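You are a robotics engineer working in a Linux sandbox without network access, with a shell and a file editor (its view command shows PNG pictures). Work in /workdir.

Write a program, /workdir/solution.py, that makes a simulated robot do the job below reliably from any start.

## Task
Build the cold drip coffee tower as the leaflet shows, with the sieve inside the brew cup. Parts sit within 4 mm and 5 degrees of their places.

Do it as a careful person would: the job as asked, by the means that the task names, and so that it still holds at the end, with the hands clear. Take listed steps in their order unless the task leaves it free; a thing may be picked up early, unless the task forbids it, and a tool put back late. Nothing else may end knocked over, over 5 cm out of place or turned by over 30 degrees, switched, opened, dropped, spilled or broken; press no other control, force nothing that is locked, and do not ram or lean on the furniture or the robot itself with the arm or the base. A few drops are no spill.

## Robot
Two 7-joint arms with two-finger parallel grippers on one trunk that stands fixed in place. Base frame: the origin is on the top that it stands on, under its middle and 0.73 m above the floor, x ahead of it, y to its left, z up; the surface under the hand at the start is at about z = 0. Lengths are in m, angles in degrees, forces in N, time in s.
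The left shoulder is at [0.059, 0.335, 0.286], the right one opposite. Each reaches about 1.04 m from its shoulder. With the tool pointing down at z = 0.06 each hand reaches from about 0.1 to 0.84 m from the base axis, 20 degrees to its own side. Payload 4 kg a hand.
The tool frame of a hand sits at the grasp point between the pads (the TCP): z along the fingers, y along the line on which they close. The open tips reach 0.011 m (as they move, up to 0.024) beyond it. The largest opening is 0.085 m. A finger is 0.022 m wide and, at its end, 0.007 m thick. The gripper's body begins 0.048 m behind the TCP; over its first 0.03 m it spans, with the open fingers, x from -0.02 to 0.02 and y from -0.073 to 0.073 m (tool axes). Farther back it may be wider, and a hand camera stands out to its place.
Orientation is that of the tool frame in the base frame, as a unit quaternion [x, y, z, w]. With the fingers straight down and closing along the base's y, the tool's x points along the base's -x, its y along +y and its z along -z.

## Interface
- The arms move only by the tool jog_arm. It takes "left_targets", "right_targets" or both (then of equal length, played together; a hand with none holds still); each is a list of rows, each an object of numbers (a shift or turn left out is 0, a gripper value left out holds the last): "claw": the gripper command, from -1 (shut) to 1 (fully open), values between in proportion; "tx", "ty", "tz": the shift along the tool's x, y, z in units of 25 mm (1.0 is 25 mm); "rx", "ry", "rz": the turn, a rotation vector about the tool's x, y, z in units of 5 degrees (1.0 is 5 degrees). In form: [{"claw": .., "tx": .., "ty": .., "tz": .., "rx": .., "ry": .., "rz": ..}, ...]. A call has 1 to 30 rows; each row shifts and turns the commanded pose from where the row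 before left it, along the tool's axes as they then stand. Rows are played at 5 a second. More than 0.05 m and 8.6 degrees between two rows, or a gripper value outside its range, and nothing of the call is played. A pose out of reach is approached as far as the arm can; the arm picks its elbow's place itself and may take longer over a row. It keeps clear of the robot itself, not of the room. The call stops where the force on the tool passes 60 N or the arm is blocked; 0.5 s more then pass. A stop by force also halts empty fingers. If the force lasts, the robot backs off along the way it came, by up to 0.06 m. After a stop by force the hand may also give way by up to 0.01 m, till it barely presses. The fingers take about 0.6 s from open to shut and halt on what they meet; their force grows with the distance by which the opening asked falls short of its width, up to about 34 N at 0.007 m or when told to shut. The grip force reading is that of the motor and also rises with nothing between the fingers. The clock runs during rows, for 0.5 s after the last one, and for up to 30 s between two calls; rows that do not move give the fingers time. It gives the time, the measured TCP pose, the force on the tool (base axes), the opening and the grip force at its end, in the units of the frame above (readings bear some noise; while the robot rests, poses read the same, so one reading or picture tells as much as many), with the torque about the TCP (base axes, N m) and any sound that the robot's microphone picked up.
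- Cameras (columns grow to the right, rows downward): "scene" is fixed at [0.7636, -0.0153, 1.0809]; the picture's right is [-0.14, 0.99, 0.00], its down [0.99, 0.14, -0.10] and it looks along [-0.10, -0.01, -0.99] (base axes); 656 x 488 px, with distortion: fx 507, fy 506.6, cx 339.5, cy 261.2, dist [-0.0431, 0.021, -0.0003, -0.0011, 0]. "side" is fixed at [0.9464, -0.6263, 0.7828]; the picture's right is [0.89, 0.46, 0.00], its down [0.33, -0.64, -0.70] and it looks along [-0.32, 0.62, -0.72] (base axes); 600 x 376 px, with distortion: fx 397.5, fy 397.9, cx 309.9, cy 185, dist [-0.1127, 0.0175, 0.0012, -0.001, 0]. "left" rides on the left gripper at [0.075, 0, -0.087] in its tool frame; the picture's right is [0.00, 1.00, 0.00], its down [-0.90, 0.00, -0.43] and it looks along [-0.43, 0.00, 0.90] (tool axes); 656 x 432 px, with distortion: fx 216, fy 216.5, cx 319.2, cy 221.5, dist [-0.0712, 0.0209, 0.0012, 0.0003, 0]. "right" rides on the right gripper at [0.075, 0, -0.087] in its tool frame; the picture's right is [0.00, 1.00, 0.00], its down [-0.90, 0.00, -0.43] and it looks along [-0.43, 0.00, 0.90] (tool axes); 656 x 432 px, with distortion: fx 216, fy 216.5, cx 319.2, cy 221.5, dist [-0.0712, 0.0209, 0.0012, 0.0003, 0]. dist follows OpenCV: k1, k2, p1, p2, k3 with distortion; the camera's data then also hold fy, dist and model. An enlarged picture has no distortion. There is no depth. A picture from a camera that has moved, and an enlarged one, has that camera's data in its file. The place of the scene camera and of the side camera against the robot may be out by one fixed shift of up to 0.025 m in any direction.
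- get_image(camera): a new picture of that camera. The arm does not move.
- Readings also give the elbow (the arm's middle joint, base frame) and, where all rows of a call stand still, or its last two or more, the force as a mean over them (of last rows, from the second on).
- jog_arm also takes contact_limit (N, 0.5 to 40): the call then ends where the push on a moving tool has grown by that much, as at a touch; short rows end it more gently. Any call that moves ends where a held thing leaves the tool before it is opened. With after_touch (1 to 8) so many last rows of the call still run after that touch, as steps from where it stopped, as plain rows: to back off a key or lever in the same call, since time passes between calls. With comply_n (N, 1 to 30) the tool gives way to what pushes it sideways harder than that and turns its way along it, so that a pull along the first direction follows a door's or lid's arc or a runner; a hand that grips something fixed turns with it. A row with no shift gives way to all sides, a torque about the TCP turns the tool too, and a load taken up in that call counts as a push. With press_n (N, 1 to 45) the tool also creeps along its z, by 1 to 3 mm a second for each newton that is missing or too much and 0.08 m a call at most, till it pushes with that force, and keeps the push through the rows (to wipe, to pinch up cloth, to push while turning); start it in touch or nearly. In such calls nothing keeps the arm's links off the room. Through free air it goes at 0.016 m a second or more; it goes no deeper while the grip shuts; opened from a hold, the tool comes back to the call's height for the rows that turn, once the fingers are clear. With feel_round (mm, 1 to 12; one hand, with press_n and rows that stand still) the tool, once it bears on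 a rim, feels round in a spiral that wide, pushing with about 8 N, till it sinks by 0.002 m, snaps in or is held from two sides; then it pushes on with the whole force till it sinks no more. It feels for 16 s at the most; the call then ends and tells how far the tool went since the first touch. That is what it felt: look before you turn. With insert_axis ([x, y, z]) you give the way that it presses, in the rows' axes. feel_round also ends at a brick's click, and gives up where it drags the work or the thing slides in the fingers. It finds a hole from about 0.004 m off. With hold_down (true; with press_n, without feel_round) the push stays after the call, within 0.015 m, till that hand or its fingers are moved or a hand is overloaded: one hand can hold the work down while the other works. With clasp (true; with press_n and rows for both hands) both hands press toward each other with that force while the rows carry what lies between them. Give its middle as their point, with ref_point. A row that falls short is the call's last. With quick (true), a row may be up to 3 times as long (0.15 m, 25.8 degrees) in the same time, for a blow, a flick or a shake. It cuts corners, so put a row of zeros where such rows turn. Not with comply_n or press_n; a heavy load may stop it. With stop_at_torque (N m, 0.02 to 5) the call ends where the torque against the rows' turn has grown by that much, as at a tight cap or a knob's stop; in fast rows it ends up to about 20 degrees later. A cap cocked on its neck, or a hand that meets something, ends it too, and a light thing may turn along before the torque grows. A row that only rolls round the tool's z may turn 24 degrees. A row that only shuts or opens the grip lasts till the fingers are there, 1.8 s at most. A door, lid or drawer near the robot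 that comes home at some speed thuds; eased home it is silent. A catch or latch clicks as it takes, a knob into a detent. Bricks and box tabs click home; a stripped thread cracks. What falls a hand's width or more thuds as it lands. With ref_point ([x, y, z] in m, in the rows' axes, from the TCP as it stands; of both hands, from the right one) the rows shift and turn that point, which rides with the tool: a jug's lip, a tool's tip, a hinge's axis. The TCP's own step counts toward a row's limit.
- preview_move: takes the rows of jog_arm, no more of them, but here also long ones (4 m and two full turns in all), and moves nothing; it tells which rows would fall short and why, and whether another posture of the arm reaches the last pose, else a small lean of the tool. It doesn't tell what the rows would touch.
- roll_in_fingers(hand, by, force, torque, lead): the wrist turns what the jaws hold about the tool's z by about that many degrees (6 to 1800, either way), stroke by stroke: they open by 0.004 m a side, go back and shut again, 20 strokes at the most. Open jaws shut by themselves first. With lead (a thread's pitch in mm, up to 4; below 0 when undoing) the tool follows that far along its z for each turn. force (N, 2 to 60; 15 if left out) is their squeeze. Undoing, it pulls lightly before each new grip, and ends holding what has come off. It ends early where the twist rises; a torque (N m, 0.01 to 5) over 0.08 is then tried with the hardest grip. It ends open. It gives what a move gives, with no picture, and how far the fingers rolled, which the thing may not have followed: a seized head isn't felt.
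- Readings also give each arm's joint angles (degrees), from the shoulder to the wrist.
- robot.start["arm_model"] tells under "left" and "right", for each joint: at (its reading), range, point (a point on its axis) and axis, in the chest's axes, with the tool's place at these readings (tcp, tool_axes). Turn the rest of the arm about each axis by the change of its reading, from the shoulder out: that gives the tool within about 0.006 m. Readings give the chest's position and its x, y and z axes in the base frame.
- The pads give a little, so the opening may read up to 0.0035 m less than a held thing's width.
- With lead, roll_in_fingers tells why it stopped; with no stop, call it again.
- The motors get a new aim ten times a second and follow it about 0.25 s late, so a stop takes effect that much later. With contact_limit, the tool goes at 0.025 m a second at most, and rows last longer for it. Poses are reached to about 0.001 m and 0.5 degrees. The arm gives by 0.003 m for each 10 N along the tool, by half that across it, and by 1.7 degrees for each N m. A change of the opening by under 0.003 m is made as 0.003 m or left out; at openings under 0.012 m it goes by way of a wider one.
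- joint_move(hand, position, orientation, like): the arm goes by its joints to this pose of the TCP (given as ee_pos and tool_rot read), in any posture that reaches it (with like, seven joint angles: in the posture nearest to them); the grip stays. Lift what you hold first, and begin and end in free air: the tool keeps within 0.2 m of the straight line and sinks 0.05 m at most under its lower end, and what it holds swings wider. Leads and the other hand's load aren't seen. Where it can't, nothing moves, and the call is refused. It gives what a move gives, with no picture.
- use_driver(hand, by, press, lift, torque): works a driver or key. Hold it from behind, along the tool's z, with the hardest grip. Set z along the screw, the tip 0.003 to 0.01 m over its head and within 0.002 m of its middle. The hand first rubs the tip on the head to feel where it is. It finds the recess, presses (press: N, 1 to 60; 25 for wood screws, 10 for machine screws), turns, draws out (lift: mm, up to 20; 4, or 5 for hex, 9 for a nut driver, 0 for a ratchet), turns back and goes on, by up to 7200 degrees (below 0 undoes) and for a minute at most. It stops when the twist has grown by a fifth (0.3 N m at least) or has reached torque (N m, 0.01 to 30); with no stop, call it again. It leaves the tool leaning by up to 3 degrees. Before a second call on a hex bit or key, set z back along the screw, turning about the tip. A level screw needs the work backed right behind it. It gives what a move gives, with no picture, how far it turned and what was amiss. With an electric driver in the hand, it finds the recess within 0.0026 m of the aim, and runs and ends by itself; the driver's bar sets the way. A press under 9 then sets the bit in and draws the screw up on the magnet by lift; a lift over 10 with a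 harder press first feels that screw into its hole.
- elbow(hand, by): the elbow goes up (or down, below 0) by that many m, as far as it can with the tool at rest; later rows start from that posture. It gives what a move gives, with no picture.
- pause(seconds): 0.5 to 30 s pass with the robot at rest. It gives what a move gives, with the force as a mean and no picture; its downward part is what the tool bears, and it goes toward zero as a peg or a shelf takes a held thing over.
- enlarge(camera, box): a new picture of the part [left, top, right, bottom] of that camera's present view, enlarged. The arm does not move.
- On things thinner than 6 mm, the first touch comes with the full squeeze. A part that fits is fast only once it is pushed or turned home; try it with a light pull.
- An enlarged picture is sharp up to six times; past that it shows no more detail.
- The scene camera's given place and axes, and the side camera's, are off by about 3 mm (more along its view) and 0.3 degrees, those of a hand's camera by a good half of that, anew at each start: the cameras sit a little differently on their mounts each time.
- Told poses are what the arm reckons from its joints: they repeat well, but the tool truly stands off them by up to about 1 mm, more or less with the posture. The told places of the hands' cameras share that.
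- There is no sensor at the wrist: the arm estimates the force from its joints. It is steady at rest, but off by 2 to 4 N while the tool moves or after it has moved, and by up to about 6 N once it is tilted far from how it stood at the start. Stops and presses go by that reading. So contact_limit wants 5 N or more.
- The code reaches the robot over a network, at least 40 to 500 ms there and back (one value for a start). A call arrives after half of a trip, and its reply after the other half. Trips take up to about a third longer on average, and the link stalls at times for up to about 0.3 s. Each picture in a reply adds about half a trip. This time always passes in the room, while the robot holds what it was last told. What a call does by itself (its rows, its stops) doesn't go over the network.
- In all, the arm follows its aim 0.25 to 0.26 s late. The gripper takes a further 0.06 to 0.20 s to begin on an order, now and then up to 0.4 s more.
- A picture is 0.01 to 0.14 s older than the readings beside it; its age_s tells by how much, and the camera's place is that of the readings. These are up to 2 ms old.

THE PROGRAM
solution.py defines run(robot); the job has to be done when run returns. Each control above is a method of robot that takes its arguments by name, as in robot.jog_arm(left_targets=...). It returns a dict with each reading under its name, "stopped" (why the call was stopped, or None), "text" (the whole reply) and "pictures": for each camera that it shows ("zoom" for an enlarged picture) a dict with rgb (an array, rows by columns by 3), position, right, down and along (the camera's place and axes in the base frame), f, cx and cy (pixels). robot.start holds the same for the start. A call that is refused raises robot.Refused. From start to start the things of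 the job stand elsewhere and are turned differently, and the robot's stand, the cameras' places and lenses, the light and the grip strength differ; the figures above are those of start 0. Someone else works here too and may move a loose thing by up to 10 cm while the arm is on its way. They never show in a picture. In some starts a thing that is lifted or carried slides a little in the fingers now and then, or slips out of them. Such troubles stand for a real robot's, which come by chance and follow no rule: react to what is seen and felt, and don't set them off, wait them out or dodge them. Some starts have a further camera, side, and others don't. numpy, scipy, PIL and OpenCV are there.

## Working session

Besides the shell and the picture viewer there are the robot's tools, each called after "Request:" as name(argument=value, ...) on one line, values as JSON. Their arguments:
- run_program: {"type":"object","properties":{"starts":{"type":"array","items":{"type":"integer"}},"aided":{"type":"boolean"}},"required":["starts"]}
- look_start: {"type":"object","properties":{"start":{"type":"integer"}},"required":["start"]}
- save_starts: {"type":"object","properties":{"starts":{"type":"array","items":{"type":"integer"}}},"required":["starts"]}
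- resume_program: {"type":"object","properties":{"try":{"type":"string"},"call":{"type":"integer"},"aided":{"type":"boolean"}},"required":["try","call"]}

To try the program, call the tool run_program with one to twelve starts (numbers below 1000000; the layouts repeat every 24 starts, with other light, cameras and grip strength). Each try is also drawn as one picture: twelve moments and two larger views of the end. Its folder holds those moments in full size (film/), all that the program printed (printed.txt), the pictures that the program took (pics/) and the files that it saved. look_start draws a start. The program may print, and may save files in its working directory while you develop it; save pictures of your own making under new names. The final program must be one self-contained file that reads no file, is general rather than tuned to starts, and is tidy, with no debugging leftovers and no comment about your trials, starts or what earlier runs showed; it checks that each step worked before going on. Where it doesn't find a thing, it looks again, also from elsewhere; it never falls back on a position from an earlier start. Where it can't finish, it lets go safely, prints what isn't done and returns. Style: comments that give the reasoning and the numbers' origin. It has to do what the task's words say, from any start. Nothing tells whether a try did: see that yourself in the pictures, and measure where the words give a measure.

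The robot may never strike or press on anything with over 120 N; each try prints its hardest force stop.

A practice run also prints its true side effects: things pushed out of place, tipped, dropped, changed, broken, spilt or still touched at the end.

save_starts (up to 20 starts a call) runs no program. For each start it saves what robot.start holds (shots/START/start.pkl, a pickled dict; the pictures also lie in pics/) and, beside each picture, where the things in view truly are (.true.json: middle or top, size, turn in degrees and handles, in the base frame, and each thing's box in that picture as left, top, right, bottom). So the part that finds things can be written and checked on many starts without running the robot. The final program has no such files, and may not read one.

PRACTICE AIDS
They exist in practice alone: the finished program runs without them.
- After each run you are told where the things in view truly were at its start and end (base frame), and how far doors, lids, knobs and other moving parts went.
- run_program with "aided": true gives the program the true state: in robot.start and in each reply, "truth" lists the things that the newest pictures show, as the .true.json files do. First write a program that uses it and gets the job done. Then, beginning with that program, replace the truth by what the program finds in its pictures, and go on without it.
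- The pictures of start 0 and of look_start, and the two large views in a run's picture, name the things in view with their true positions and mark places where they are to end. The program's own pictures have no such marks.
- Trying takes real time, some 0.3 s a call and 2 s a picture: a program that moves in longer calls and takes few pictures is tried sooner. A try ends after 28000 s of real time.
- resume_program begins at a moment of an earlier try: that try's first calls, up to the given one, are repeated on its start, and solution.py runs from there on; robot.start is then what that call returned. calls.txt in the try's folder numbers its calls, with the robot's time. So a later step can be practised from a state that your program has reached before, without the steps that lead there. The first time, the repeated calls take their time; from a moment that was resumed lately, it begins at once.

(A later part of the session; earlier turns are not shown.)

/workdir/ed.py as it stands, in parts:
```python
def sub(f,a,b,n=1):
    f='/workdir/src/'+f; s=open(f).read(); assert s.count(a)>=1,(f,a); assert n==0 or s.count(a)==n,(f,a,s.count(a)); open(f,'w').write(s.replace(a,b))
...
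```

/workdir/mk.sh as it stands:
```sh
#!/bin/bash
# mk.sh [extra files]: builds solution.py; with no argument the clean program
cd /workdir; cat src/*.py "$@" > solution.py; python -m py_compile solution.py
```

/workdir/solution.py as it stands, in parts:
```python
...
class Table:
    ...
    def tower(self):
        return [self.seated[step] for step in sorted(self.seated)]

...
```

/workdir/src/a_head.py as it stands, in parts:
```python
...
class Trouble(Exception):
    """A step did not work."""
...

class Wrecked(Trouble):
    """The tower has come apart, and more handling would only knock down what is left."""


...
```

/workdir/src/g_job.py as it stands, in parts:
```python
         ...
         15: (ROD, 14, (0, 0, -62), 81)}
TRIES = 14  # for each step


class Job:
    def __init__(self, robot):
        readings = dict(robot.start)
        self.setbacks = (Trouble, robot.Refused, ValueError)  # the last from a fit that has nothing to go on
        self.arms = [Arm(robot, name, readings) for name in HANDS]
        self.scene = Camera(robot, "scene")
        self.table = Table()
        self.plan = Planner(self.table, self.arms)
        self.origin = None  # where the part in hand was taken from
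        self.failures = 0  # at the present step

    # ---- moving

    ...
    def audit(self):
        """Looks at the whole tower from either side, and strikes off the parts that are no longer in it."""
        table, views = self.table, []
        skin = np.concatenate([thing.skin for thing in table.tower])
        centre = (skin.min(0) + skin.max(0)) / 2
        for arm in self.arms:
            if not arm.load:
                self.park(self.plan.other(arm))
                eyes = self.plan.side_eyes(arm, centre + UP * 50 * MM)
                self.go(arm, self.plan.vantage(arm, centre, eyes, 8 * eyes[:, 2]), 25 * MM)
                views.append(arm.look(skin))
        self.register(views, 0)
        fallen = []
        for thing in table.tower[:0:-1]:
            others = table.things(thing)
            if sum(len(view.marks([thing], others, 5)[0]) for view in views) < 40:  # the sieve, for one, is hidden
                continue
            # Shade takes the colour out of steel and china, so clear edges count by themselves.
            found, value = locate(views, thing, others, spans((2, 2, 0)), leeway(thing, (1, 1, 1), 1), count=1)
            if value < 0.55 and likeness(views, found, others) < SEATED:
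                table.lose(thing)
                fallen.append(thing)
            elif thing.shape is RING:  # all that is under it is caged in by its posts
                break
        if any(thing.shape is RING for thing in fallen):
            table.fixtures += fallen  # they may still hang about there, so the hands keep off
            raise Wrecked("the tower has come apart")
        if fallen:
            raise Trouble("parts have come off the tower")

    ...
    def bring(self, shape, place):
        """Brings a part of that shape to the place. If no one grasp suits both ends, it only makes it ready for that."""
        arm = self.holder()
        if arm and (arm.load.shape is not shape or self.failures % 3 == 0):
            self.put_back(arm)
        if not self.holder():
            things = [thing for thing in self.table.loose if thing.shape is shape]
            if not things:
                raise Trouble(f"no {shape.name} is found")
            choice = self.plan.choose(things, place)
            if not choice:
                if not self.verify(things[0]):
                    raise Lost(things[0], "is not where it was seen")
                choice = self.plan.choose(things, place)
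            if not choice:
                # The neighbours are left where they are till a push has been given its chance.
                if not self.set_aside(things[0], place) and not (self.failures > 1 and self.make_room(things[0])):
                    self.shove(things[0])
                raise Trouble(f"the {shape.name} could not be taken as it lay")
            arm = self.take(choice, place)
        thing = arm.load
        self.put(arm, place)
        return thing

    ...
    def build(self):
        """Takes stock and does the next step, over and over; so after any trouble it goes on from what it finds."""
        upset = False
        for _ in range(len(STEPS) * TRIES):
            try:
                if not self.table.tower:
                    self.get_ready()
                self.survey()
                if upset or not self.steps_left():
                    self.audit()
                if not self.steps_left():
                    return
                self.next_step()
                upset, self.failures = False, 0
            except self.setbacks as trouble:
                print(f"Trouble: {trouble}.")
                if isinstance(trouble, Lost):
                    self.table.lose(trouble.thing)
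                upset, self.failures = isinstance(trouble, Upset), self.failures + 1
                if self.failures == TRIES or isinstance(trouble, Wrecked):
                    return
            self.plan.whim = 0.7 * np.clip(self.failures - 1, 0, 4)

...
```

```bash
cd /workdir; cat src/f_plan.py
```

```text
# ---------------------------------------------------------------- planning

HOVER = 90 * MM  # how far back along its axis the hand looks at a part, before a grip and after one
ARRIVAL = 30 * MM  # a part arrives this high over its mouth, in case it has slid down in the fingers
FINGER = 10 * MM  # about the radius of the shut fingertips, which measure 15 by 22 mm
STRIDE = 4 * MM  # of a push


class Place:
    """Where a part goes: at an offset from the thing that bears it (figures in mm).

    entry: how far it travels from the mouth to its seat. drop: how far above the seat the fingers must let go.
    """

    def __init__(self, support, offset, entry, drop=0):
        self.support, self.offset = support, Pose(np.multiply(offset, MM))
        self.entry, self.drop = entry * MM, drop * MM
        self.release = (2 if drop else 4) * MM  # each finger opens by this much; less where there is no room

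    @property
    def pose(self):
        return self.support.pose * self.offset


class Grasp:
    """The tool's pose in a part's frame, the width held, the room beside each open finger, and how poor a hold it is."""

    def __init__(self, pose, width, slack, cost):
        self.pose, self.width, self.slack, self.cost = pose, width, slack, cost


@functools.cache
def grasps(shape):
    """Every way to hold the shape across its axis, the best first. A ring is held by its rim, between two holes."""
    found = []
    for rank, (width, z0, z1) in enumerate(shape.grips):
        end = fingertip(width)
        stretch = np.outer(np.arange(z0 + 0.25 * MM, z1, 0.5 * MM), UP)
        heights = z1 + np.r_[np.arange(12, -18, -1.5), np.arange(-18, (z0 - z1) / MM, -12)] * MM
        mounts = [Pose(np.zeros(3))]
        tilts = [0] + [sign * tilt for tilt in (8, 15, 22, 30, 45, 60, 75, 90, 105, 120, 135) for sign in (1, -1)]
        if shape.holes:
            rim = Pose(around(6)[1] * (shape.radius - width / 2), turn(-30 * DEG * UP))
            mounts, tilts = [rim, rim * spins(2)[1]], [0]
        for tilt, lying in itertools.product(tilts, (False, True)):
            R, options, kept = turn((0, tilt * DEG, 0)) @ DOWN, [], []
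            offs = np.array((0, 4, 7, 10, 13) if abs(tilt) > 20 else (0,)) * MM
            if lying:  # on a thin part that lies on the mat, the corner of the pad has to stay 3 mm over the mat
                corner = np.abs(R[0]) @ (11, 0, 15) * MM
                offs = [corner - max(width / 2 - 3 * MM, 3 * MM)] if abs(tilt) >= 30 and width < 30 * MM else []
            # The pad's working face is 18 mm wide and reaches from 2 to 30 mm behind the tip; off draws it back.
            for height, off in itertools.product(heights, offs):
                pose = Pose((np.sign(tilt) * off, 0, height) - R[:, 2] * (end - 15 * MM), R)
                x, _, z = pose.local(stretch).T
                contact = np.sum((np.abs(x) < 9 * MM) & (z < end - 2 * MM) & (z > end - 30 * MM)) * 0.5 * MM
                if contact >= 3.5 * MM and shape.gap((mounts[0] * pose).at(hand_skin(width + 6 * MM))).min() >= 2 * MM:
                    options.append((abs(tilt) / 18 + 5 * (1 - contact / min(z1 - z0, 28 * MM)) + off / (10 * MM)
                                    + (z1 - height) / (60 * MM) + 3 * rank, pose))
            for cost, pose in sorted(options, key=lambda option: option[0]):
                if all(norm(pose.p - other) > (1 + min(abs(tilt) / 8, 3) + cost / 3 * bool(tilt)) * MM for other in kept):
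                    kept.append(pose.p)
                    found += [Grasp(mount * pose, width, slack * MM, cost + extra)
                              for mount in mounts for slack, extra in ((8, 0), (4, 1.5))]
    return sorted(found, key=lambda grasp: grasp.cost)


def pushed(thing, obstacles, starts, ways):
    """For each start of a fingertip: the thing's twists on the mat, stride by stride, as the tip goes 0.13 m along its way.

    Points of the plane are complex numbers here, and the fingertip and the obstacles are discs. The thing gives way to
    them by the least move that it can. Where it jams, its twist is NaN.
    """
    outline, starts, ways = (points @ (1, 1j, 0) for points in (thing.silhouette - thing.middle, starts - thing.middle, ways))
    radii = np.array([FINGER] + [obstacle.shape.radius for obstacle in obstacles])
    discs = np.tile([0j] + [(obstacle.middle - thing.middle) @ (1, 1j, 0) for obstacle in obstacles], (len(starts), 1))
    each, shift, spin, twists = np.arange(len(starts)), 0 * starts, np.zeros(len(starts)), []
    for travel in np.arange(STRIDE, 0.135, STRIDE):
        discs[:, 0] = starts + ways * travel
        for _ in range(8):  # the deepest overlap is undone, over and over
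            levers = np.outer(np.exp(1j * spin), outline)
            offs = (levers + shift[:, None])[..., None] - discs[:, None]
            point, disc = np.divmod((radii - np.abs(offs)).reshape(len(each), -1).argmax(1), len(radii))
            off = offs[each, point, disc]
            depth, normal = np.maximum(radii[disc] - np.abs(off), 0), off / np.abs(off)
            lever = np.imag(levers[each, point].conj() * normal)
            force = depth / (1 + lever ** 2 / outline.var())
            shift, spin = shift + force * normal, spin + force * lever / outline.var()
        twists.append(np.c_[shift.real, shift.imag, np.zeros((len(each), 3)), np.where(depth < MM, spin, np.nan)])
    return np.swapaxes(twists, 0, 1)


class Planner:
    """Chooses hands, grasps and ways. Costs are in no unit: 1 is about as bad as a grasp tilted by 18 degrees."""

    def __init__(self, table, arms):
        self.table, self.arms = table, arms
        self.random = np.random.default_rng(0)
        self.whim = 0.0  # grows with each failure, so that the same choice is not made again

    def other(self, arm):
        return self.arms[1 - self.arms.index(arm)]

    def easiest(self, arm, tools, ways, skin, thing, ample, limit):
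        """The cost and index of the best of the tool poses, each of which must also be good when shifted by the ways.

        With no limit to the cost, a choice made earlier is being checked; it may then use up the margins that it left.
        """
        least, bearable, limit = (0, 1.25, np.inf) if limit is None else (1.5 * MM, 1, limit)
        ways = np.array([np.broadcast_to(way, tools.p.shape) for way in ways])
        strains = np.max([arm.strain(tools.shifted(way)) for way in ways], 0)
        costs = 3 * strains ** 2 + 0.1 * np.abs(arm.posture(tools)[3]) + self.whim * self.random.random(len(strains))
        order = np.argsort(costs)
        order = order[(strains[order] <= bearable) & (costs[order] < limit)]
        order = order[tools[order].at(skin)[..., 2].min(-1) > self.table.level + least]
        if len(order):  # a sample of the points rules most of them out quickly
            order = order[self.table.clearance(tools[order].at(skin[::11]), [thing]) > least]
        best = None
        for index in order:
            if costs[index] >= limit - 0.1:
                break
            gap = self.table.clearance(arm.cloud(tools[index].shifted(ways[:, index]), skin), [thing]).min()
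            cost = costs[index] + 3 * max(0, 1 - gap / ample) ** 2
            if gap > least and cost < limit:
                limit, best = cost, index
        return (np.inf, None) if best is None else (limit, best)

    def taking(self, arm, thing, grasp, turns, limit=None):
        tools = thing.pose * turns * grasp.pose
        ways = [np.zeros(3), -tools.axis * HOVER / 2, -tools.axis * HOVER, UP * 60 * MM]
        return self.easiest(arm, tools, ways, hand_skin(grasp.width + 2 * grasp.slack), thing, 10 * MM, limit)

    def setting(self, arm, thing, held, width, place, limit=None):
        """The cost and the tool's pose for letting go there, with the tool at the pose held in the part's frame."""
        tools = place.pose.shifted(UP * place.drop) * spins(thing.shape.turns) * held
        ways = [np.zeros(3), -tools.axis * HOVER, UP * (place.entry - place.drop + ARRIVAL)]
        skin = np.r_[hand_skin(width), hand_skin(width + 2 * place.release)]
        cost, index = self.easiest(arm, tools, ways, skin, thing, 4 * MM, limit)
        return cost, None if index is None else tools[index]

    def choose(self, things, place):
        """The arm, the thing, the grasp and its turn that suit both the taking and the setting down; None if none do."""
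        best, limit = None, np.inf
        turns = spins(things[0].shape.turns)
        for grasp in grasps(things[0].shape):
            if grasp.cost > limit - 0.3:
                break
            for arm, thing in itertools.product(self.arms, things):
                beyond = max(arm.side * (self.table.foot - thing.middle)[1], 0)  # the arm would lie across the tower
                cost = grasp.cost + 0.5 * beyond + 30 * beyond ** 2 + 0.3 + self.whim * self.random.random()
                taking, index = self.taking(arm, thing, grasp, turns, limit - cost)
                if index is not None:
                    cost += taking
                    cost += self.setting(arm, thing, grasp.pose, grasp.width, place, limit - cost)[0]
                    if cost < limit:
                        limit, best = cost, (arm, thing, grasp, turns[index:index + 1])
        return best

    def pushes(self, thing):
        """Pushes on the thing from all round: the cost of where each leaves it, and the fingertip's start and shift."""
        table, outline, lines = self.table, thing.silhouette, []
        for heading, aside in itertools.product(frame_on(UP, thing.pose.axis) @ spins(16).R, np.arange(-6, 7) * 12 * MM):
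            along, across, _ = Pose(thing.middle, heading).local(outline).T
            met = along[np.abs(across - aside) < FINGER / 2]
            if len(met):
                lines.append((thing.middle + heading @ (met.min() - FINGER - 6 * MM, aside, 0), heading[:, 0]))
        # The base and the fixtures turn it aside, unless it lies over them. It must keep off what could be pushed along.
        fixed = [other for other in (table.tower[0], *table.fixtures)
                 if -4 * MM < norm((outline - other.middle)[:, :2]).min() - other.shape.radius < 0.13]
        least = min(table.clearance(thing.skin, [thing, *fixed]), MM)
        for (start, way), track in zip(lines, pushed(thing, fixed, *np.swapaxes(lines, 0, 1))):
            for strides in range(6, len(track) + 1, 3):
                twist = track[strides - 1]
                if np.isnan(track[:strides]).any() or norm(twist - track[strides - 4]) < 2 * MM:  # jammed, or left behind
                    break
                there = thing.twisted(twist, thing.middle)
                if table.clearance(there.skin, [thing, *fixed]) < least:
                    break
                cramped = max(30 * MM - table.clearance(there.skin, [thing]), 0)
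                # The more it turns, the less sure it is where it ends.
                cost = 40 * table.awkwardness(there.middle) + 100 * cramped + abs(twist[5]) + 2 / strides
                yield cost + self.whim * self.random.random(), start, way * STRIDE * strides

    def shoving(self, thing):
        """The arm, and two poses between which its shut fingers push the thing into the open; None if there is no way."""
        skin, best, limit = hand_skin(0), None, np.inf
        tips = skin[skin[:, 2] > fingertip(0) - MM]
        leans = turn(np.concatenate([lean * DEG * around(12) for lean in (10, 25, 40, 55)]))
        for cost, start, push in sorted(self.pushes(thing), key=lambda option: option[0]):
            if cost >= limit:
                break
            R = (leans[:, None] @ frame_on(UP, push) @ spins(4).R @ DOWN).reshape(-1, 3, 3)
            tools = Pose(start - R[..., 2] * fingertip(0), R)
            tools = tools.shifted(np.outer(self.table.level + 1.6 * MM - tools.at(tips)[..., 2].min(1), UP))
            tools = tools[thing.gap(tools.at(skin)).min(1) > 2 * MM]
            ways = [share * push - back * tools.axis for share in (0, 0.5, 1) for back in (0, HOVER)]
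            for arm in self.arms if len(tools.p) else ():
                effort, index = self.easiest(arm, tools, ways, skin, thing, 10 * MM, limit - cost)
                if index is not None:
                    limit, best = cost + effort, (arm, tools[index], tools[index].shifted(push))
        return best

    def way_out(self, arm):
        """Poses that take a part just gripped clear: a lift or, where a ring overhangs it, a pull out from under that."""
        def cost(stops):
            legs = [arm.line(a, b, 8 * MM)[1:] for a, b in zip([arm.pose, *stops], stops)]
            gap = self.table.clearance(np.concatenate([arm.cloud(leg, arm.skin) for leg in legs]), [arm.load]).min()
            return norm(stops[1].p - arm.pose.p) - 30 * min(gap, 6 * MM) + max(arm.strain(stops[1]) - 1, 0)

        offs = (arm.load.skin - self.table.foot) * (1, 1, 0)
        roofed = any(part.shape is RING and part.middle[2] > arm.load.middle[2] + 20 * MM for part in self.table.tower)
        if not roofed or norm(offs).min() > RING.radius + 6 * MM:
            return [arm.pose.shifted(UP * 35 * MM)]  # out of the deepest fixture, which is 30 mm
        pulls = [way * (RING.radius + 15 * MM - np.min(offs @ way)) for way in around(24)]
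        lifts = [arm.pose.shifted(UP * lift * MM) for lift in (12, 24, 35)]
        return min(([lift, lift.shifted(pull)] for lift in lifts for pull in pulls if norm(pull) < 0.15), key=cost)

    def route(self, arm, goal):
        """Poses to pass on the way to the goal: up, across and down, with a way round at either end if need be."""
        start, skin, without, hand = arm.pose, arm.skin, [arm.load], self.other(arm).hand
        low, high = sorted((start, goal), key=lambda pose: pose.p[2])
        options = []
        for level in low.p[2] + np.arange(0, 0.36, 0.02):
            top = max(level, high.p[2])
            options.append([low.raised_to(level), high.raised_to(top)])
            if level < top - 0.03:
                vias = [*high.shifted(0.17 * around(8)), *Pose(low.p + 0.12 * around(8), low.R).shifted(UP * (top - low.p[2]))]
                options += [[low.raised_to(level), via.raised_to(level), via, high] for via in vias]
        if low is goal:
            options = [stops[::-1] for stops in options]
        # What slips out of a low hand falls less far, so height costs as well as length.
        costs = [norm(np.diff([pose.p for pose in (start, *stops, goal)], axis=0)).sum() + 0.03 * len(stops)
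                 + 0.5 * min(pose.p[2] for pose in stops) for stops in options]
        bearable = max(1.3, arm.strain(start) + 0.05, arm.strain(goal) + 0.05)
        ample = 22 * MM if arm.load else 35 * MM
        at_start = self.table.clearance(arm.cloud(start, skin), without)
        best, limit = None, np.inf
        for index in np.argsort(costs):
            if costs[index] >= limit:
                break
            stops = options[index] + [goal]
            up, *across, down = [arm.line(a, b, 25 * MM) for a, b in zip([start, *stops], stops)]
            if max(arm.strain(leg).max() for leg in (*across, down)) > bearable:
                continue
            clouds = np.concatenate([arm.cloud(leg, skin) for leg in across])
            gap = min(self.table.clearance(clouds, without, hand).min(), clouds[..., 2].min() - self.table.level)
            cost = costs[index] + 20 * max(0, ample - gap)
            if gap > 4 * MM and cost < limit and self.table.clearance(arm.cloud(down, skin), without).min() > 1 * MM:
                # A tight way up is the last resort, but it is the only way for a part that is still in its hole.
                cost += self.table.clearance(arm.cloud(up, skin), without).min() < min(3 * MM, at_start - 0.5 * MM)
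                if cost < limit:
                    best, limit = stops, cost
        if best is None:
            raise Trouble(f"the {arm.name} arm has no clear way to {np.round(goal.p, 3)}")
        return best

    def vantage(self, arm, centre, eyes, costs):
        """The easiest tool pose that puts the camera at one of the eyes, each with a cost of its own, facing centre."""
        ahead, across = arm.mount.axis, arm.mount.R[:, 0]
        sights = [frame_on(ahead + aside * across).T for aside in (0, -0.5, 0.5)]
        rolls = spins(12).R
        R = np.array([frame_on(centre - eye) @ rolls @ sight for eye in eyes for sight in sights]).reshape(-1, 3, 3)
        tools = Pose(np.repeat(eyes, 36, 0) - R @ arm.mount.p, R)
        strains = arm.strain(tools)
        costs = (np.repeat(costs, 36) + 2 * strains ** 2 + 0.6 * angle(tools.axis, -UP) ** 2
                 + 0.15 * norm(turn_between(arm.pose.R, R)))
        for index in np.argsort(costs):
            cloud = arm.cloud(tools[index], arm.skin)
            gap = self.table.clearance(cloud, [arm.load], self.other(arm).hand)
            if strains[index] < 1 and min(gap, cloud[:, 2].min() - self.table.level) > 45 * MM:
                return tools[index]
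        raise Trouble(f"the {arm.name} arm has no place to look from")

    @staticmethod
    def side_eyes(arm, centre):
        """Places on the arm's own side from which to look across at the centre, with the fingers well away from it."""
        return np.array([centre + 0.37 * (np.cos(rise) * around(1, arm.side * bearing)[0] + np.sin(rise) * UP)
                         for rise in np.array((20, 30, 42)) * DEG for bearing in np.arange(45, 136, 15) * DEG])

    def watch_pose(self, arm, place):
        """Where the other hand sees the held part and what bears it, along the closing line, about which a part swings."""
        watcher, thing = self.other(arm), arm.load
        mouth = place.pose.p + UP * place.entry
        seated = Thing(thing.shape, thing.pose.shifted(place.pose.p - thing.pose.p))
        points = np.r_[seated.skin, thing.skin]
        eyes = self.side_eyes(watcher, mouth)
        seen = np.array([in_sight(points, eye, [*self.table.things(thing), arm.hand]).mean() for eye in eyes])
        along = np.abs(unit(eyes - mouth) @ arm.pose.R[:, 1])
        costs = 3 * (1 - seen) + 2 * (1 - along) + 2 * self.whim * self.random.random(len(eyes))
        return self.vantage(watcher, (mouth + thing.middle) / 2, eyes, costs)
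```

```bash
cd /workdir; cat src/c_vision.py
```

```text
# ---------------------------------------------------------------- seeing

DIRECTIONS = 8  # an edge's direction is told in steps of 22.5 degrees
MAT = 8 * MM  # about the level of the mat's top; the hands' cameras measure it
COLOURS = ("dark", "light", "grey", "brass", "blue", "black")


class Camera:
    """What is learnt about one camera: how it sits off its told place, and the mat's colour in it."""

    def __init__(self, robot, name):
        self.robot, self.name, self.lens = robot, name, robot.start["pictures"][name]
        self.size = np.array(self.lens["rgb"].shape[1::-1])
        self.error = np.zeros(6)  # shift and turn in the camera's own axes
        self.offset = np.zeros(3)  # shift in the base axes
        self.mat = None

    def look(self, eye, points=None, hands=()):
        """A view from the told pose eye that frames the points, or the whole picture."""
        low, high = np.zeros(2), self.size
        if points is not None:
            q = eye.shifted(self.offset).local(points)
            rays = np.clip(q[:, :2] / np.maximum(q[:, 2:], 0.02), -2, 2)
            square = dot(rays, rays)[:, None]
            k1, k2 = self.lens.get("dist", (0, 0))[:2]
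            pixels = rays * (1 + k1 * square + k2 * square ** 2) * self.lens["f"] + (self.lens["cx"], self.lens["cy"])
            low, high = np.clip(pixels.min(0), 0, self.size), np.clip(pixels.max(0), 0, self.size)
            # Past six times there is no more detail, and a square frame keeps the scale moderate.
            half = np.minimum(max(np.max(high - low), self.size[0] / 6), self.size) / 2
            middle = np.clip((low + high) / 2, half, self.size - half)
            low, high = middle - half, middle + half
        box = [int(value) for value in (*low, *high)]
        picture = self.robot.enlarge(camera=self.name, box=box)["pictures"]["zoom"]
        # A hand camera's told place is off the arm's by a shift that does not turn with the hand, so the arm's is used.
        return View(dict(picture, position=eye.p), self, hands)


class View:
    """An enlarged picture, which has no distortion, with the hands that may stand in front of things in it."""

    def __init__(self, picture, camera, hands=()):
        self.camera, self.hands = camera, list(hands)
        self.told = camera_pose(picture)
        self.shift = np.zeros(3)  # what this one picture is off by
        self.f, self.centre = picture["f"], np.array([picture["cx"], picture["cy"]])
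        self.rgb = np.asarray(picture["rgb"], np.float32) / 255
        self.size = np.array(self.rgb.shape[1::-1])
        # The root evens out the contrast between the dark and the bright parts.
        self.tone = cv2.GaussianBlur(np.sqrt(self.rgb + 0.01), (0, 0), 0.8)
        self.layers_at = {}

    @property
    def pose(self):
        error = self.camera.error
        return (self.told * Pose(error[:3], turn(error[3:]))).shifted(self.camera.offset + self.shift)

    def project(self, points):
        q = self.pose.local(points)
        return q[..., :2] / np.maximum(q[..., 2:], 1e-3) * self.f + self.centre

    def slopes(self, points, about):
        """Pixels that each point moves for a shift along each base axis and a turn about that point: N x 2 x 6."""
        pose = self.pose
        q = pose.local(points)
        depth = np.maximum(q[:, 2], 1e-3)[:, None, None]
        shifts = self.f / depth * (pose.R.T[None, :2] - q[:, :2, None] / depth * pose.R[:, 2])
        return np.concatenate([shifts, np.cross((points - about)[:, None], shifts)], 2)

    def scale(self, point):
        """Pixels per metre at that point."""
        return self.f / np.maximum(self.pose.local(point)[..., 2], 0.03)

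    def on_level(self, pixels, z):
        """Where the rays through these pixels meet the level z."""
        pose = self.pose
        rays = np.c_[(pixels - self.centre) / self.f, np.ones(len(pixels))] @ pose.R.T
        return pose.p + rays * ((z - pose.p[2]) / np.minimum(rays[:, 2], -1e-3))[:, None]

    def frames(self, points):
        pixels = self.project(points)
        return np.all((pixels > 3) & (pixels < self.size - 4), -1)

    def shows(self, points, blockers=()):
        return self.frames(points) & in_sight(points, self.pose.p, list(blockers) + self.hands)

    def marks(self, things, others, spacing):
        """Points and tangents along the visible edges of the things, so many pixels apart, or less on thin ones."""
        points, tangents = [], []
        for thing in things:
            step = min(spacing / self.scale(thing.middle), thing.shape.radius / 4)
            own = thing.shape.edges(thing.pose.local(self.pose.p), step)
            points.append(thing.pose.at(own[0]))
            tangents.append(own[1] @ thing.pose.R.T)
        points, tangents = np.concatenate(points), np.concatenate(tangents)
        seen = self.shows(points, list(things) + list(others))
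        return points[seen], tangents[seen]

    def normals(self, points, tangents):
        along = unit(np.einsum("nij,nj->ni", self.slopes(points, points)[..., :3], tangents))
        return along[:, ::-1] * (1, -1)

    def layers(self, shrink):
        """Maps from 0 to 1, made so many times smaller: one for each edge direction, then one for each colour."""
        if shrink not in self.layers_at:
            tone, rgb = (cv2.resize(image, None, fx=1 / shrink, fy=1 / shrink, interpolation=cv2.INTER_AREA)
                         for image in (self.tone, self.rgb))
            gx, gy = (cv2.Sobel(tone, cv2.CV_32F, *order) / 8 for order in ((1, 0), (0, 1)))
            c, s = (gx * gx - gy * gy).mean(2), 2 * (gx * gy).mean(2)
            power = np.hypot(c, s) + 1e-12
            strength = power / (power + (0.006 + 3 * np.median(power) ** 0.5) ** 2)
            maps = []
            for twice in np.arange(DIRECTIONS) * 2 * np.pi / DIRECTIONS:
                facing = np.maximum((c * np.cos(twice) + s * np.sin(twice)) / power, 0)
                maps.append(cv2.GaussianBlur((strength * facing ** 2).astype(np.float32), (0, 0), 0.7))
            # A blank border takes the points that a shift moves out of the picture.
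            maps = np.stack(maps + colour_maps(rgb, self.camera.mat))
            self.layers_at[shrink] = np.pad(maps, ((0, 0), (1, 1), (1, 1)))
        return self.layers_at[shrink]

    def nearest_edges(self, pixels, normals, reach):
        """How many normals' lengths away the best edge within reach lies, and how clear it is, from 0 to 1."""
        if len(pixels) == 0:
            return np.zeros(0), np.zeros(0)
        offsets = np.arange(-reach - 1, reach + 1.01, 0.5)
        line = pixels[:, None] + offsets[None, :, None] * normals[:, None]
        across = 0
        for side in (-1.2, 0, 1.2):
            at = (line + side * normals[:, None, ::-1] * (1, -1)).astype(np.float32)
            across = across + cv2.remap(self.tone, at[..., 0], at[..., 1], cv2.INTER_LINEAR,
                                        borderMode=cv2.BORDER_REPLICATE) / 3
        slope = np.sqrt(((across[:, 2:] - across[:, :-2]) ** 2).mean(2))
        before, here, after = slope[:, :-2], slope[:, 1:-1], slope[:, 2:]
        grain = 0.004 + 2 * np.percentile(slope, 10)
        clear = here ** 2 / (here ** 2 + grain ** 2) * ((here > before) & (here >= after))
        best = np.argmax(clear * np.sqrt(here) * np.exp(-(offsets[2:-2] / reach) ** 2 * 1.5), 1)
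        pick = np.arange(len(pixels)), best
        bend = np.minimum(before[pick] - 2 * here[pick] + after[pick], -1e-9)
        return offsets[2:-2][best] + np.clip(0.25 * (before[pick] - after[pick]) / bend, -0.25, 0.25), clear[pick]

    def misses(self, points, tangents, about, reach):
        """For edge points: the steps to the real edge, their slopes for a twist, and a weight that spares outliers.

        A step is a pixel, or 0.3 mm where that is more: no size here is known more closely.
        """
        normals = self.normals(points, tangents)
        step = np.maximum(self.scale(points) * 0.3 * MM, 1)[:, None]
        miss, clear = self.nearest_edges(self.project(points), normals * step, reach)
        slopes = np.einsum("ni,nij->nj", normals / step, self.slopes(points, about))
        return miss, slopes, clear * np.maximum(1 - (miss / reach) ** 2, 0) ** 2


def in_sight(points, eye, blockers):
    seen = np.ones(len(points), bool)
    for blocker in blockers:
        seen[seen] = ~blocker.blocks(points[seen], eye)
    return seen


def camera_pose(picture):
    axes = np.stack([picture[key] for key in ("right", "down", "along")], 1)
    return Pose(picture["position"], Rotation.from_matrix(axes).as_matrix())


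def tints(rgb):
    """Log ratios of red and of blue to green, and log brightness: the first two hardly change with the light's strength."""
    logs = np.log(rgb + 0.03)
    return logs[..., 0] - logs[..., 1], logs[..., 2] - logs[..., 1], logs.max(-1)


def find_mat(view):
    """The mat's colour, and points all over it. It is the one large, pale green thing within the arms' reach."""
    rgb = cv2.GaussianBlur(view.rgb, (0, 0), 1.5)
    points = view.on_level(np.argwhere(np.ones(rgb.shape[:2]))[:, ::-1], MAT).reshape(rgb.shape)
    red, blue, bright = tints(rgb)
    # A warm or cold light trades red for blue and leaves their sum alone: -0.16 on the mat, 0 on grey. Wood is redder.
    green = (red + blue < -0.08) & (red < 0.05) & (blue < 0) & (bright > np.log(0.25))
    green &= (np.abs(points[..., 0] - 0.6) < 0.35) & (np.abs(points[..., 1]) < 0.75)
    green = cv2.morphologyEx(green.astype(np.uint8), cv2.MORPH_OPEN, np.ones((3, 3)))
    count, labels, stats, _ = cv2.connectedComponentsWithStats(green)
    if count < 2:
        raise Trouble("the mat is not in sight")
    areas = stats[1:, cv2.CC_STAT_AREA]
    mat = np.isin(labels, 1 + np.flatnonzero(areas > 0.15 * areas.max()))
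    return np.median(rgb[mat], 0), points[mat]


def colour_maps(rgb, mat):
    """How much each pixel looks like each of COLOURS, taken against the mat so that cast and exposure drop out."""
    def above(value, limit, width):
        return np.clip((value - limit) / width + 0.5, 0, 1)

    red, blue, bright = (here - there for here, there in zip(tints(cv2.GaussianBlur(rgb, (0, 0), 0.6)), tints(mat)))
    # Measured (warm, pink): steel and china (-0.04, 0.16), light wood (0.3 to 0.8, 0.05), dark wood (0.1 to 0.6, 0.25).
    warm, pink = red - blue, red + blue
    dim = above(-bright, 0.45, 0.4)
    light = above(warm, 0.17, 0.12) * above(-pink, -0.17, 0.08)
    grey = above(pink, 0.08, 0.06) * above(-np.abs(warm + 0.03), -0.13, 0.1) * above(bright, -0.9, 0.3)
    maps = dict(dark=np.maximum(above(pink, 0.16, 0.06) * above(warm, 0.04, 0.08), above(warm, 0.1, 0.12) * dim),
                light=light, grey=grey, brass=np.maximum(light, grey), blue=above(-warm, 0.17, 0.16), black=dim)
    return [maps[name].astype(np.float32) for name in COLOURS]


class Template:
    """What things at about these poses look like in one view, to be scored at many twists."""

    def __init__(self, view, things, others, blur, coloured=False):
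        about = things[0].middle
        shrink = max(1.0, round(2 * blur * view.scale(about)) / 2)
        self.layers = view.layers(shrink)
        points, tangents = view.marks(things, others, 3 * shrink)
        normals = view.normals(points, tangents)
        self.layer = np.round(np.arctan2(normals[:, 1], normals[:, 0]) / np.pi * DIRECTIONS).astype(int) % DIRECTIONS
        self.count, self.weights = len(points), np.zeros(0)
        if coloured:
            spots, colours, self.weights = self.paint(view, things, others)
            points, self.layer = np.r_[points, spots], np.r_[self.layer, DIRECTIONS + colours]
        # The points as (column, row, 1) times their depth, which a small twist changes in proportion.
        lens = np.r_[np.c_[np.eye(2) * view.f, view.centre + 0.5 + shrink] / shrink, [UP]] @ view.pose.R.T
        self.points = (lens @ (points - view.pose.p).T).astype(np.float32)
        self.slopes = np.concatenate(np.broadcast_arrays(lens[:, None], np.cross(points - about, lens[:, None])), 2)

    @staticmethod
    def paint(view, things, others):
        """The first thing's visible spots of colour, their colours' numbers, and weights that average them."""
        thing = things[0]
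        spots = thing.pose.at(np.concatenate([r * around(10) + UP * z for _, r, z in thing.shape.paint]))
        colours = np.repeat([COLOURS.index(colour) for colour, _, _ in thing.shape.paint], 10)
        seen = view.shows(spots, [*things, *others])
        spots, colours, weights = spots[seen], colours[seen], np.full(seen.sum(), 1 / max(seen.sum(), 1))
        if thing.shape is RESERVOIR and seen.any():
            # Its glass is full of false edges; but nothing else is blue, so blue just outside it speaks against a pose.
            halo = thing.surroundings(9 * MM)[::3]
            rays = halo[:, None] + unit(view.pose.p - halo)[:, None] * np.arange(-100, 100, 5)[:, None] * MM
            halo = halo[thing.gap(rays).min(1) > 4 * MM]
            against = np.full(len(halo), -2 / max(len(halo), 1))
            return np.r_[spots, halo], np.r_[colours, [colours[0]] * len(halo)].astype(int), np.r_[weights, against]
        return spots, colours, weights

    def shares(self, twists):
        """For each twist, from 0 to 1: the share of the edges that are there, and how well the colours suit."""
        x, y, depth = self.points[:, None] + twists.astype(np.float32) @ np.swapaxes(self.slopes, 1, 2).astype(np.float32)
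        height, width = self.layers.shape[1:]
        values = self.layers[self.layer, np.clip(y / depth, 0, height - 1).astype(np.int32),
                             np.clip(x / depth, 0, width - 1).astype(np.int32)]
        colours = np.maximum(values[:, self.count:] @ self.weights, 0) if len(self.weights) else np.ones(len(twists))
        return values[:, :self.count].sum(1) / max(self.count, 12), 0.3 + 0.7 * colours

    def scores(self, twists):
        return np.concatenate([np.prod(self.shares(twists[first:first + 4000]), 0) for first in range(0, len(twists), 4000)])


def spans(shift, lean=(0, 0, 0), R=np.eye(3)):
    """Twists as columns: shifts (mm) along the axes of R and turns (degrees) about them, less those that are 0."""
    sizes = np.r_[np.multiply(shift, MM), np.multiply(lean, DEG)]
    return (np.kron(np.eye(2), R) * sizes)[:, sizes > 0]


def leeway(thing, shift, lean, spin=0):
    """Shifts along the base axes, leans across the thing's axis, and a spin about it if it has holes to show one."""
    return np.c_[spans(shift), spans((0, 0, 0), (lean, lean, spin if thing.shape.holes else 0), thing.pose.R)]


def lattice(free, step, size, most=np.inf):
    """Twists up to each column of free, spaced so that a thing of that size moves by step from one to the next."""
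    lengths = norm(free[:3].T) + size * norm(free[3:].T)
    counts = np.minimum(np.round(lengths / step), most).astype(int)
    lines = [np.arange(-count, count + 1) * step / length for count, length in zip(counts, lengths)]
    return np.stack(np.meshgrid(*lines), -1).reshape(-1, len(lines)) @ free.T


def peaks(views, things, others, free, coloured=False, count=1):
    """The things, moved together to each of the best few matches within free, sought from coarse to fine."""
    size = things[0].shape.bound

    def apart(twists):
        return norm(twists[:, :3]) + size * norm(twists[:, 3:])

    def rate(templates, twists):  # of equal matches the nearest wins
        return sum(template.scores(twists) * template.count ** 0.5 for template in templates) - 1e-3 * apart(twists)

    coarse = min(2.4 * MM, size / 18, apart(free.T).max() / 3)
    while np.prod(2 * np.round(apart(free.T) / coarse) + 1) > 30000:
        coarse *= 1.1
    twists = lattice(free, coarse, size)
    scores = rate([Template(view, things, others, coarse, coloured) for view in views], twists)
    for _ in range(count):
        best = twists[np.argmax(scores)]
        scores[apart(twists - best) < 3.5 * coarse] = -1
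        found, blur = things, coarse
        while True:
            found = [thing.twisted(best, found[0].middle) for thing in found]
            if blur < 0.7 * MM:
                break
            blur *= 0.6
            templates = [Template(view, found, others, blur, coloured) for view in views]
            best, steps = np.zeros(6), lattice(free, blur, size, 1)
            for _ in range(3):
                best = best + steps[np.argmax(rate(templates, best + steps))]
        yield found


def search(views, things, others, free):
    return next(peaks(views, things, others, free))


def spun(views, things, others):
    """The things, turned together about the first one's axis to where its three holes match best."""
    first = things[0]
    options = [[thing.twisted(np.r_[0, 0, 0, first.pose.axis * spin * DEG], first.middle) for thing in things]
               for spin in range(-60, 60, 2)]
    scores = [sum(Template(view, option, others, MM).scores(np.zeros((1, 6)))[0] for view in views) for option in options]
    return options[np.argmax(scores)]


def refine(views, things, others, free, reaches=(4, 3, 2, 2)):
    """The twist about the first thing's middle that lays the edges on those seen. free's columns are likely twists."""
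    about = things[0].middle
    marks = [view.marks(things, others, 5) for view in views]
    amounts = np.zeros(free.shape[1])
    for reach in reaches:
        move = Pose(np.zeros(3)).twisted(free @ amounts, about)
        normal, right = np.eye(len(amounts)), -amounts
        for view, (points, tangents) in zip(views, marks):
            miss, slopes, weights = view.misses(move.at(points), tangents @ move.R.T, about, reach)
            weighted = (slopes @ free).T * discounted(weights)
            normal, right = normal + weighted @ slopes @ free, right + weighted @ miss
        amounts = amounts + np.linalg.solve(normal, right)
    return free @ amounts


def discounted(weights):
    """Points along one outline err together, so a view counts as 30 independent points of 0.5 px at the most."""
    return weights * min(1, 30 / max(weights.sum(), 1)) / 0.5 ** 2


def agreement(views, things, others):
    """The share of the visible edges that are found where they should be."""
    found = np.concatenate([view.misses(*view.marks(things, others, 5), things[0].middle, 2.5)[2] for view in views])
    return found.sum() / max(len(found), 25)


def locate_together(views, things, others, coarse, fine, coloured=False, count=3, trust=0.04):
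    """The things as they fit the views best, sought within coarse and then fitted within fine, and their agreement.

    Unless another pose agrees better by more than trust, they are taken to be about where they were expected.
    """
    fits = []
    for start in [things, *peaks(views, things, others, coarse, coloured, count)]:
        twist = refine(views, start, others, fine)
        found = [thing.twisted(twist, start[0].middle) for thing in start]
        fits.append((found, agreement(views, found, others)))
    return max(fits, key=lambda fit: fit[1] + trust * (fit is fits[0]))


def locate(views, thing, *rest, **options):
    (found,), value = locate_together(views, [thing], *rest, **options)
    return found, value


def right_way_round(views, thing, others):
    """The lying thing, or the same end for end: its long body fits either way, so its brass tip has to tell."""
    def evidence(one):
        r, z = one.shape.tip
        spots = one.pose.at(np.concatenate([r * around(12) + UP * (z + along * MM) for along in (-2, 0, 2)]))
        total = 0
        for view in views:
            column, row = view.project(spots[view.shows(spots, [one, *others])]).round().astype(int).T + 1
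            # Gleams leave about 0.7 of a real tip yellow, and a hidden one counts neither way.
            total += np.sum(view.layers(1.0)[DIRECTIONS + COLOURS.index("light"), row, column] - 0.4)
        return total

    return max(thing, thing.reversed(), key=evidence) if thing.shape.tip else thing


def calibrate(views, thing, free):
    """Fits a hand camera's error, and the thing's pose, to views of it from several sides.

    The camera is told to within about 2.5 mm and 0.2 degrees, and the arm adds some tenths of a mm at each posture.
    """
    camera, about = views[0].camera, thing.middle
    mount, wobble = np.diag([2.5 * MM] * 3 + [0.2 * DEG] * 3), 0.4 * MM
    count = free.shape[1]
    amounts = np.zeros(count + 6 + 3 * len(views))
    for step, reach in enumerate((2, 5, 3, 2, 2)):
        now = thing.twisted(free @ amounts[:count], about)
        normal, right = np.eye(len(amounts)), -amounts
        for index, view in enumerate(views):
            own = slice(count + 6 + 3 * index, count + 9 + 3 * index)
            view.shift = wobble * amounts[own]
            points, tangents = view.marks([now], (), 5)
            miss, slopes, weights = view.misses(points, tangents, about, reach)
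            eye, shift = view.pose, slopes[:, :3]
            if step == 0:  # too far out as yet to tell which edge is which, so the match as a whole leads
                miss = shift @ (search([view], [now], (), spans((10, 10, 0)))[0].middle - now.middle)
                weights = np.ones(len(miss))
            rows = np.zeros((len(miss), len(amounts)))
            rows[:, :count] = slopes @ free
            rows[:, count:count + 6] = -np.c_[shift @ eye.R, np.cross(points - eye.p, shift) @ eye.R] @ mount
            rows[:, own] = -shift * wobble
            weighted = rows.T * discounted(weights)
            normal, right = normal + weighted @ rows, right + weighted @ miss
        amounts = amounts + np.linalg.solve(normal, right)
        camera.error = mount @ amounts[count:count + 6]
    return thing.twisted(free @ amounts[:count], about)
```

```bash
cd /workdir; cat ed.py; cat > e1.py <<'EOF'
from ed import *
sub('a_head.py', '''class Wrecked(Trouble):
    """The tower has come apart, and more handling would only knock down what is left."""''', '''class Hopeless(Trouble):
    """To go on would do no good, or would only knock down what is left of the tower."""''')
sub('g_job.py', 'raise Wrecked("the tower has come apart")', 'raise Hopeless("the tower has come apart")')
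sub('g_job.py', 'isinstance(trouble, Wrecked)', 'isinstance(trouble, Hopeless)')
sub('g_job.py', '''TRIES = 14  # for each step
''', '''TRIES = 14  # for each step
SEARCHES = 6  # in a row that find nothing; each covers the whole mat, so by then the part has left it
''')
sub('g_job.py', '''        self.failures = 0  # at the present step
''', '''        self.failures = 0  # at the present step
        self.searches = 0  # in vain, since a part was last found
''')
sub('g_job.py', '''            if not things:
                raise Trouble(f"no {shape.name} is found")
''', '''            self.searches = 0 if things else self.searches + 1
            if not things:
                raise (Trouble if self.searches < SEARCHES else Hopeless)(f"no {shape.name} is found")
''')
EOF
python e1.py; ./mk.sh; awk 'length>128{print FILENAME": "FNR": "length}' solution.py; python -m pyflakes solution.py 2>&1 | head; wc solution.py; grep -n -i -E "wrecked|start [0-9]|trial|debug|truth" solution.py
```

```text
def sub(f,a,b,n=1):
    f='/workdir/src/'+f; s=open(f).read(); assert s.count(a)>=1,(f,a); assert n==0 or s.count(a)==n,(f,a,s.count(a)); open(f,'w').write(s.replace(a,b))
def between(f,a,b,new):
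    f='/workdir/src/'+f; s=open(f).read(); assert s.count(a)==1,(f,a,s.count(a)); i=s.index(a); j=s.index(b,i); open(f,'w').write(s[:i]+new+s[j:])
python3.13: No module named pyflakes
  2098  14786 113720 solution.py
```

Request:
run_program(starts=[297,288])

```text
start 297: the program ran to its end; ended at 1388 s after 813 calls; force stops 0; side effects: none; picture: runs/050_start297/film.png
truly, at the start (base frame, m): long post middle [0.695, -0.275, 0.085], turned 90.0 degrees; short post middle [0.695, 0.225, 0.058], turned 90.0 degrees; long post middle [0.695, -0.335, 0.085], turned 90.0 degrees; short post middle [0.695, 0.285, 0.058], turned 90.0 degrees; long post middle [0.695, -0.395, 0.085], turned 90.0 degrees; short post middle [0.695, 0.345, 0.058], turned 90.0 degrees; wooden ring middle [0.525, -0.345, 0.023], turned 90.0 degrees; wooden ring middle [0.525, 0.295, 0.023], turned 90.0 degrees; small carafe middle [0.493, -0.178, 0.049], turned 178.0 degrees; steel brew cup middle [0.59, -0.19, 0.038], turned 90.0 degrees; coffee sieve middle [0.692, -0.199, 0.03], turned 132.0 degrees; white drip dish middle [0.623, 0.147, 0.019], turned 175.0 degrees; blue water reservoir middle [0.546, 0.122, 0.06], turned 7.0 degrees; reservoir lid middle [0.702, -0.057, 0.018], turned -141.0 degrees; brass valve rod middle [0.704, 0.026, 0.057], turned 90.0 degrees; coffee tower leaflet middle [0.268, -0.199, 0.133], turned 97.0 degrees
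truly, at the end (base frame, m): long post middle [0.49, -0.025, 0.09], turned 112.0 degrees; short post middle [0.58, 0.027, 0.202], turned 75.0 degrees; long post middle [0.58, -0.078, 0.09], turned 150.0 degrees; short post middle [0.579, -0.078, 0.202], turned 105.0 degrees; long post middle [0.58, 0.027, 0.09], turned 127.0 degrees; short post middle [0.49, -0.025, 0.202], turned 60.0 degrees; wooden ring middle [0.55, -0.025, 0.148], turned -150.0 degrees; wooden ring middle [0.55, -0.026, 0.242], turned -150.0 degrees; small carafe middle [0.55, -0.025, 0.069], turned -167.0 degrees; steel brew cup middle [0.55, -0.025, 0.15], turned 106.0 degrees; coffee sieve middle [0.55, -0.025, 0.146], turned 162.0 degrees; white drip dish middle [0.55, -0.025, 0.184], turned 154.0 degrees; blue water reservoir middle [0.549, -0.025, 0.269], turned -52.0 degrees; reservoir lid middle [0.549, -0.025, 0.324], turned 166.0 degrees; brass valve rod middle [0.549, -0.026, 0.302], turned 106.0 degrees; coffee tower leaflet middle [0.268, -0.199, 0.133], turned 97.0 degrees
Trouble: the sieve slipped out of the fingers.
Trouble: the rod slipped out of the fingers.
The tower is built.

start 288: the program ran to its end; ended at 1230 s after 785 calls; force stops 0; side effects: none; picture: runs/050_start288/film.png
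truly, at the start (base frame, m): long post middle [0.695, -0.275, 0.085], turned 90.0 degrees; short post middle [0.695, 0.225, 0.058], turned 90.0 degrees; long post middle [0.695, -0.335, 0.085], turned 90.0 degrees; short post middle [0.695, 0.285, 0.058], turned 90.0 degrees; long post middle [0.695, -0.395, 0.085], turned 90.0 degrees; short post middle [0.695, 0.345, 0.058], turned 90.0 degrees; wooden ring middle [0.525, -0.345, 0.023], turned 90.0 degrees; wooden ring middle [0.525, 0.295, 0.023], turned 90.0 degrees; small carafe middle [0.498, -0.217, 0.049], turned 110.0 degrees; steel brew cup middle [0.59, -0.19, 0.038], turned 90.0 degrees; coffee sieve middle [0.675, -0.218, 0.03], turned -175.0 degrees; white drip dish middle [0.616, 0.116, 0.019], turned -119.0 degrees; blue water reservoir middle [0.567, 0.088, 0.041], turned 167.0 degrees; reservoir lid middle [0.719, 0.133, 0.018], turned -106.0 degrees; brass valve rod middle [0.704, 0.026, 0.057], turned 90.0 degrees; tower base middle [0.55, -0.025, 0.021], turned 90.0 degrees
truly, at the end (base frame, m): long post middle [0.58, 0.027, 0.09], turned 113.0 degrees; short post middle [0.58, 0.027, 0.202], turned 68.0 degrees; long post middle [0.58, -0.077, 0.09], turned 83.0 degrees; short post middle [0.58, -0.078, 0.202], turned 101.0 degrees; long post middle [0.49, -0.025, 0.09], turned 120.0 degrees; short post middle [0.49, -0.025, 0.202], turned 60.0 degrees; wooden ring middle [0.55, -0.025, 0.148], turned 90.0 degrees; wooden ring middle [0.55, -0.025, 0.242], turned 90.0 degrees; small carafe middle [0.55, -0.025, 0.069], turned 132.0 degrees; steel brew cup middle [0.55, -0.026, 0.15], turned 106.0 degrees; coffee sieve middle [0.55, -0.025, 0.146], turned -178.0 degrees; white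 drip dish middle [0.55, -0.025, 0.184], turned 158.0 degrees; blue water reservoir middle [0.549, -0.025, 0.269], turned -48.0 degrees; reservoir lid middle [0.55, -0.024, 0.324], turned -91.0 degrees; brass valve rod middle [0.55, -0.025, 0.302], turned 106.0 degrees
Trouble: the sieve slipped out of the fingers.
The tower is built.
```

```bash
cd /workdir; cat src/*.py | cmp - solution.py && echo "solution.py is the clean build"; cp solution.py old/final_c.py; rm -rf old/src_050; cp -r src old/src_050; ls -t runs | head -4; md5sum solution.py old/final_b.py; python -c "
for n in range(303,340): print(n, n%24, end=' | ')"
```

```text
solution.py is the clean build
050_start297
050_start288
049_start281
048_start264
84eba1f646e6c60ec686d95e7b247cb7  solution.py
e4dde3b7e1672606578945470a8ace19  old/final_b.py
303 15 | 304 16 | 305 17 | 306 18 | 307 19 | 308 20 | 309 21 | 310 22 | 311 23 | 312 0 | 313 1 | 314 2 | 315 3 | 316 4 | 317 5 | 318 6 | 319 7 | 320 8 | 321 9 | 322 10 | 323 11 | 324 12 | 325 13 | 326 14 | 327 15 | 328 16 | 329 17 | 330 18 | 331 19 | 332 20 | 333 21 | 334 22 | 335 23 | 336 0 | 337 1 | 338 2 | 339 3 | 
```

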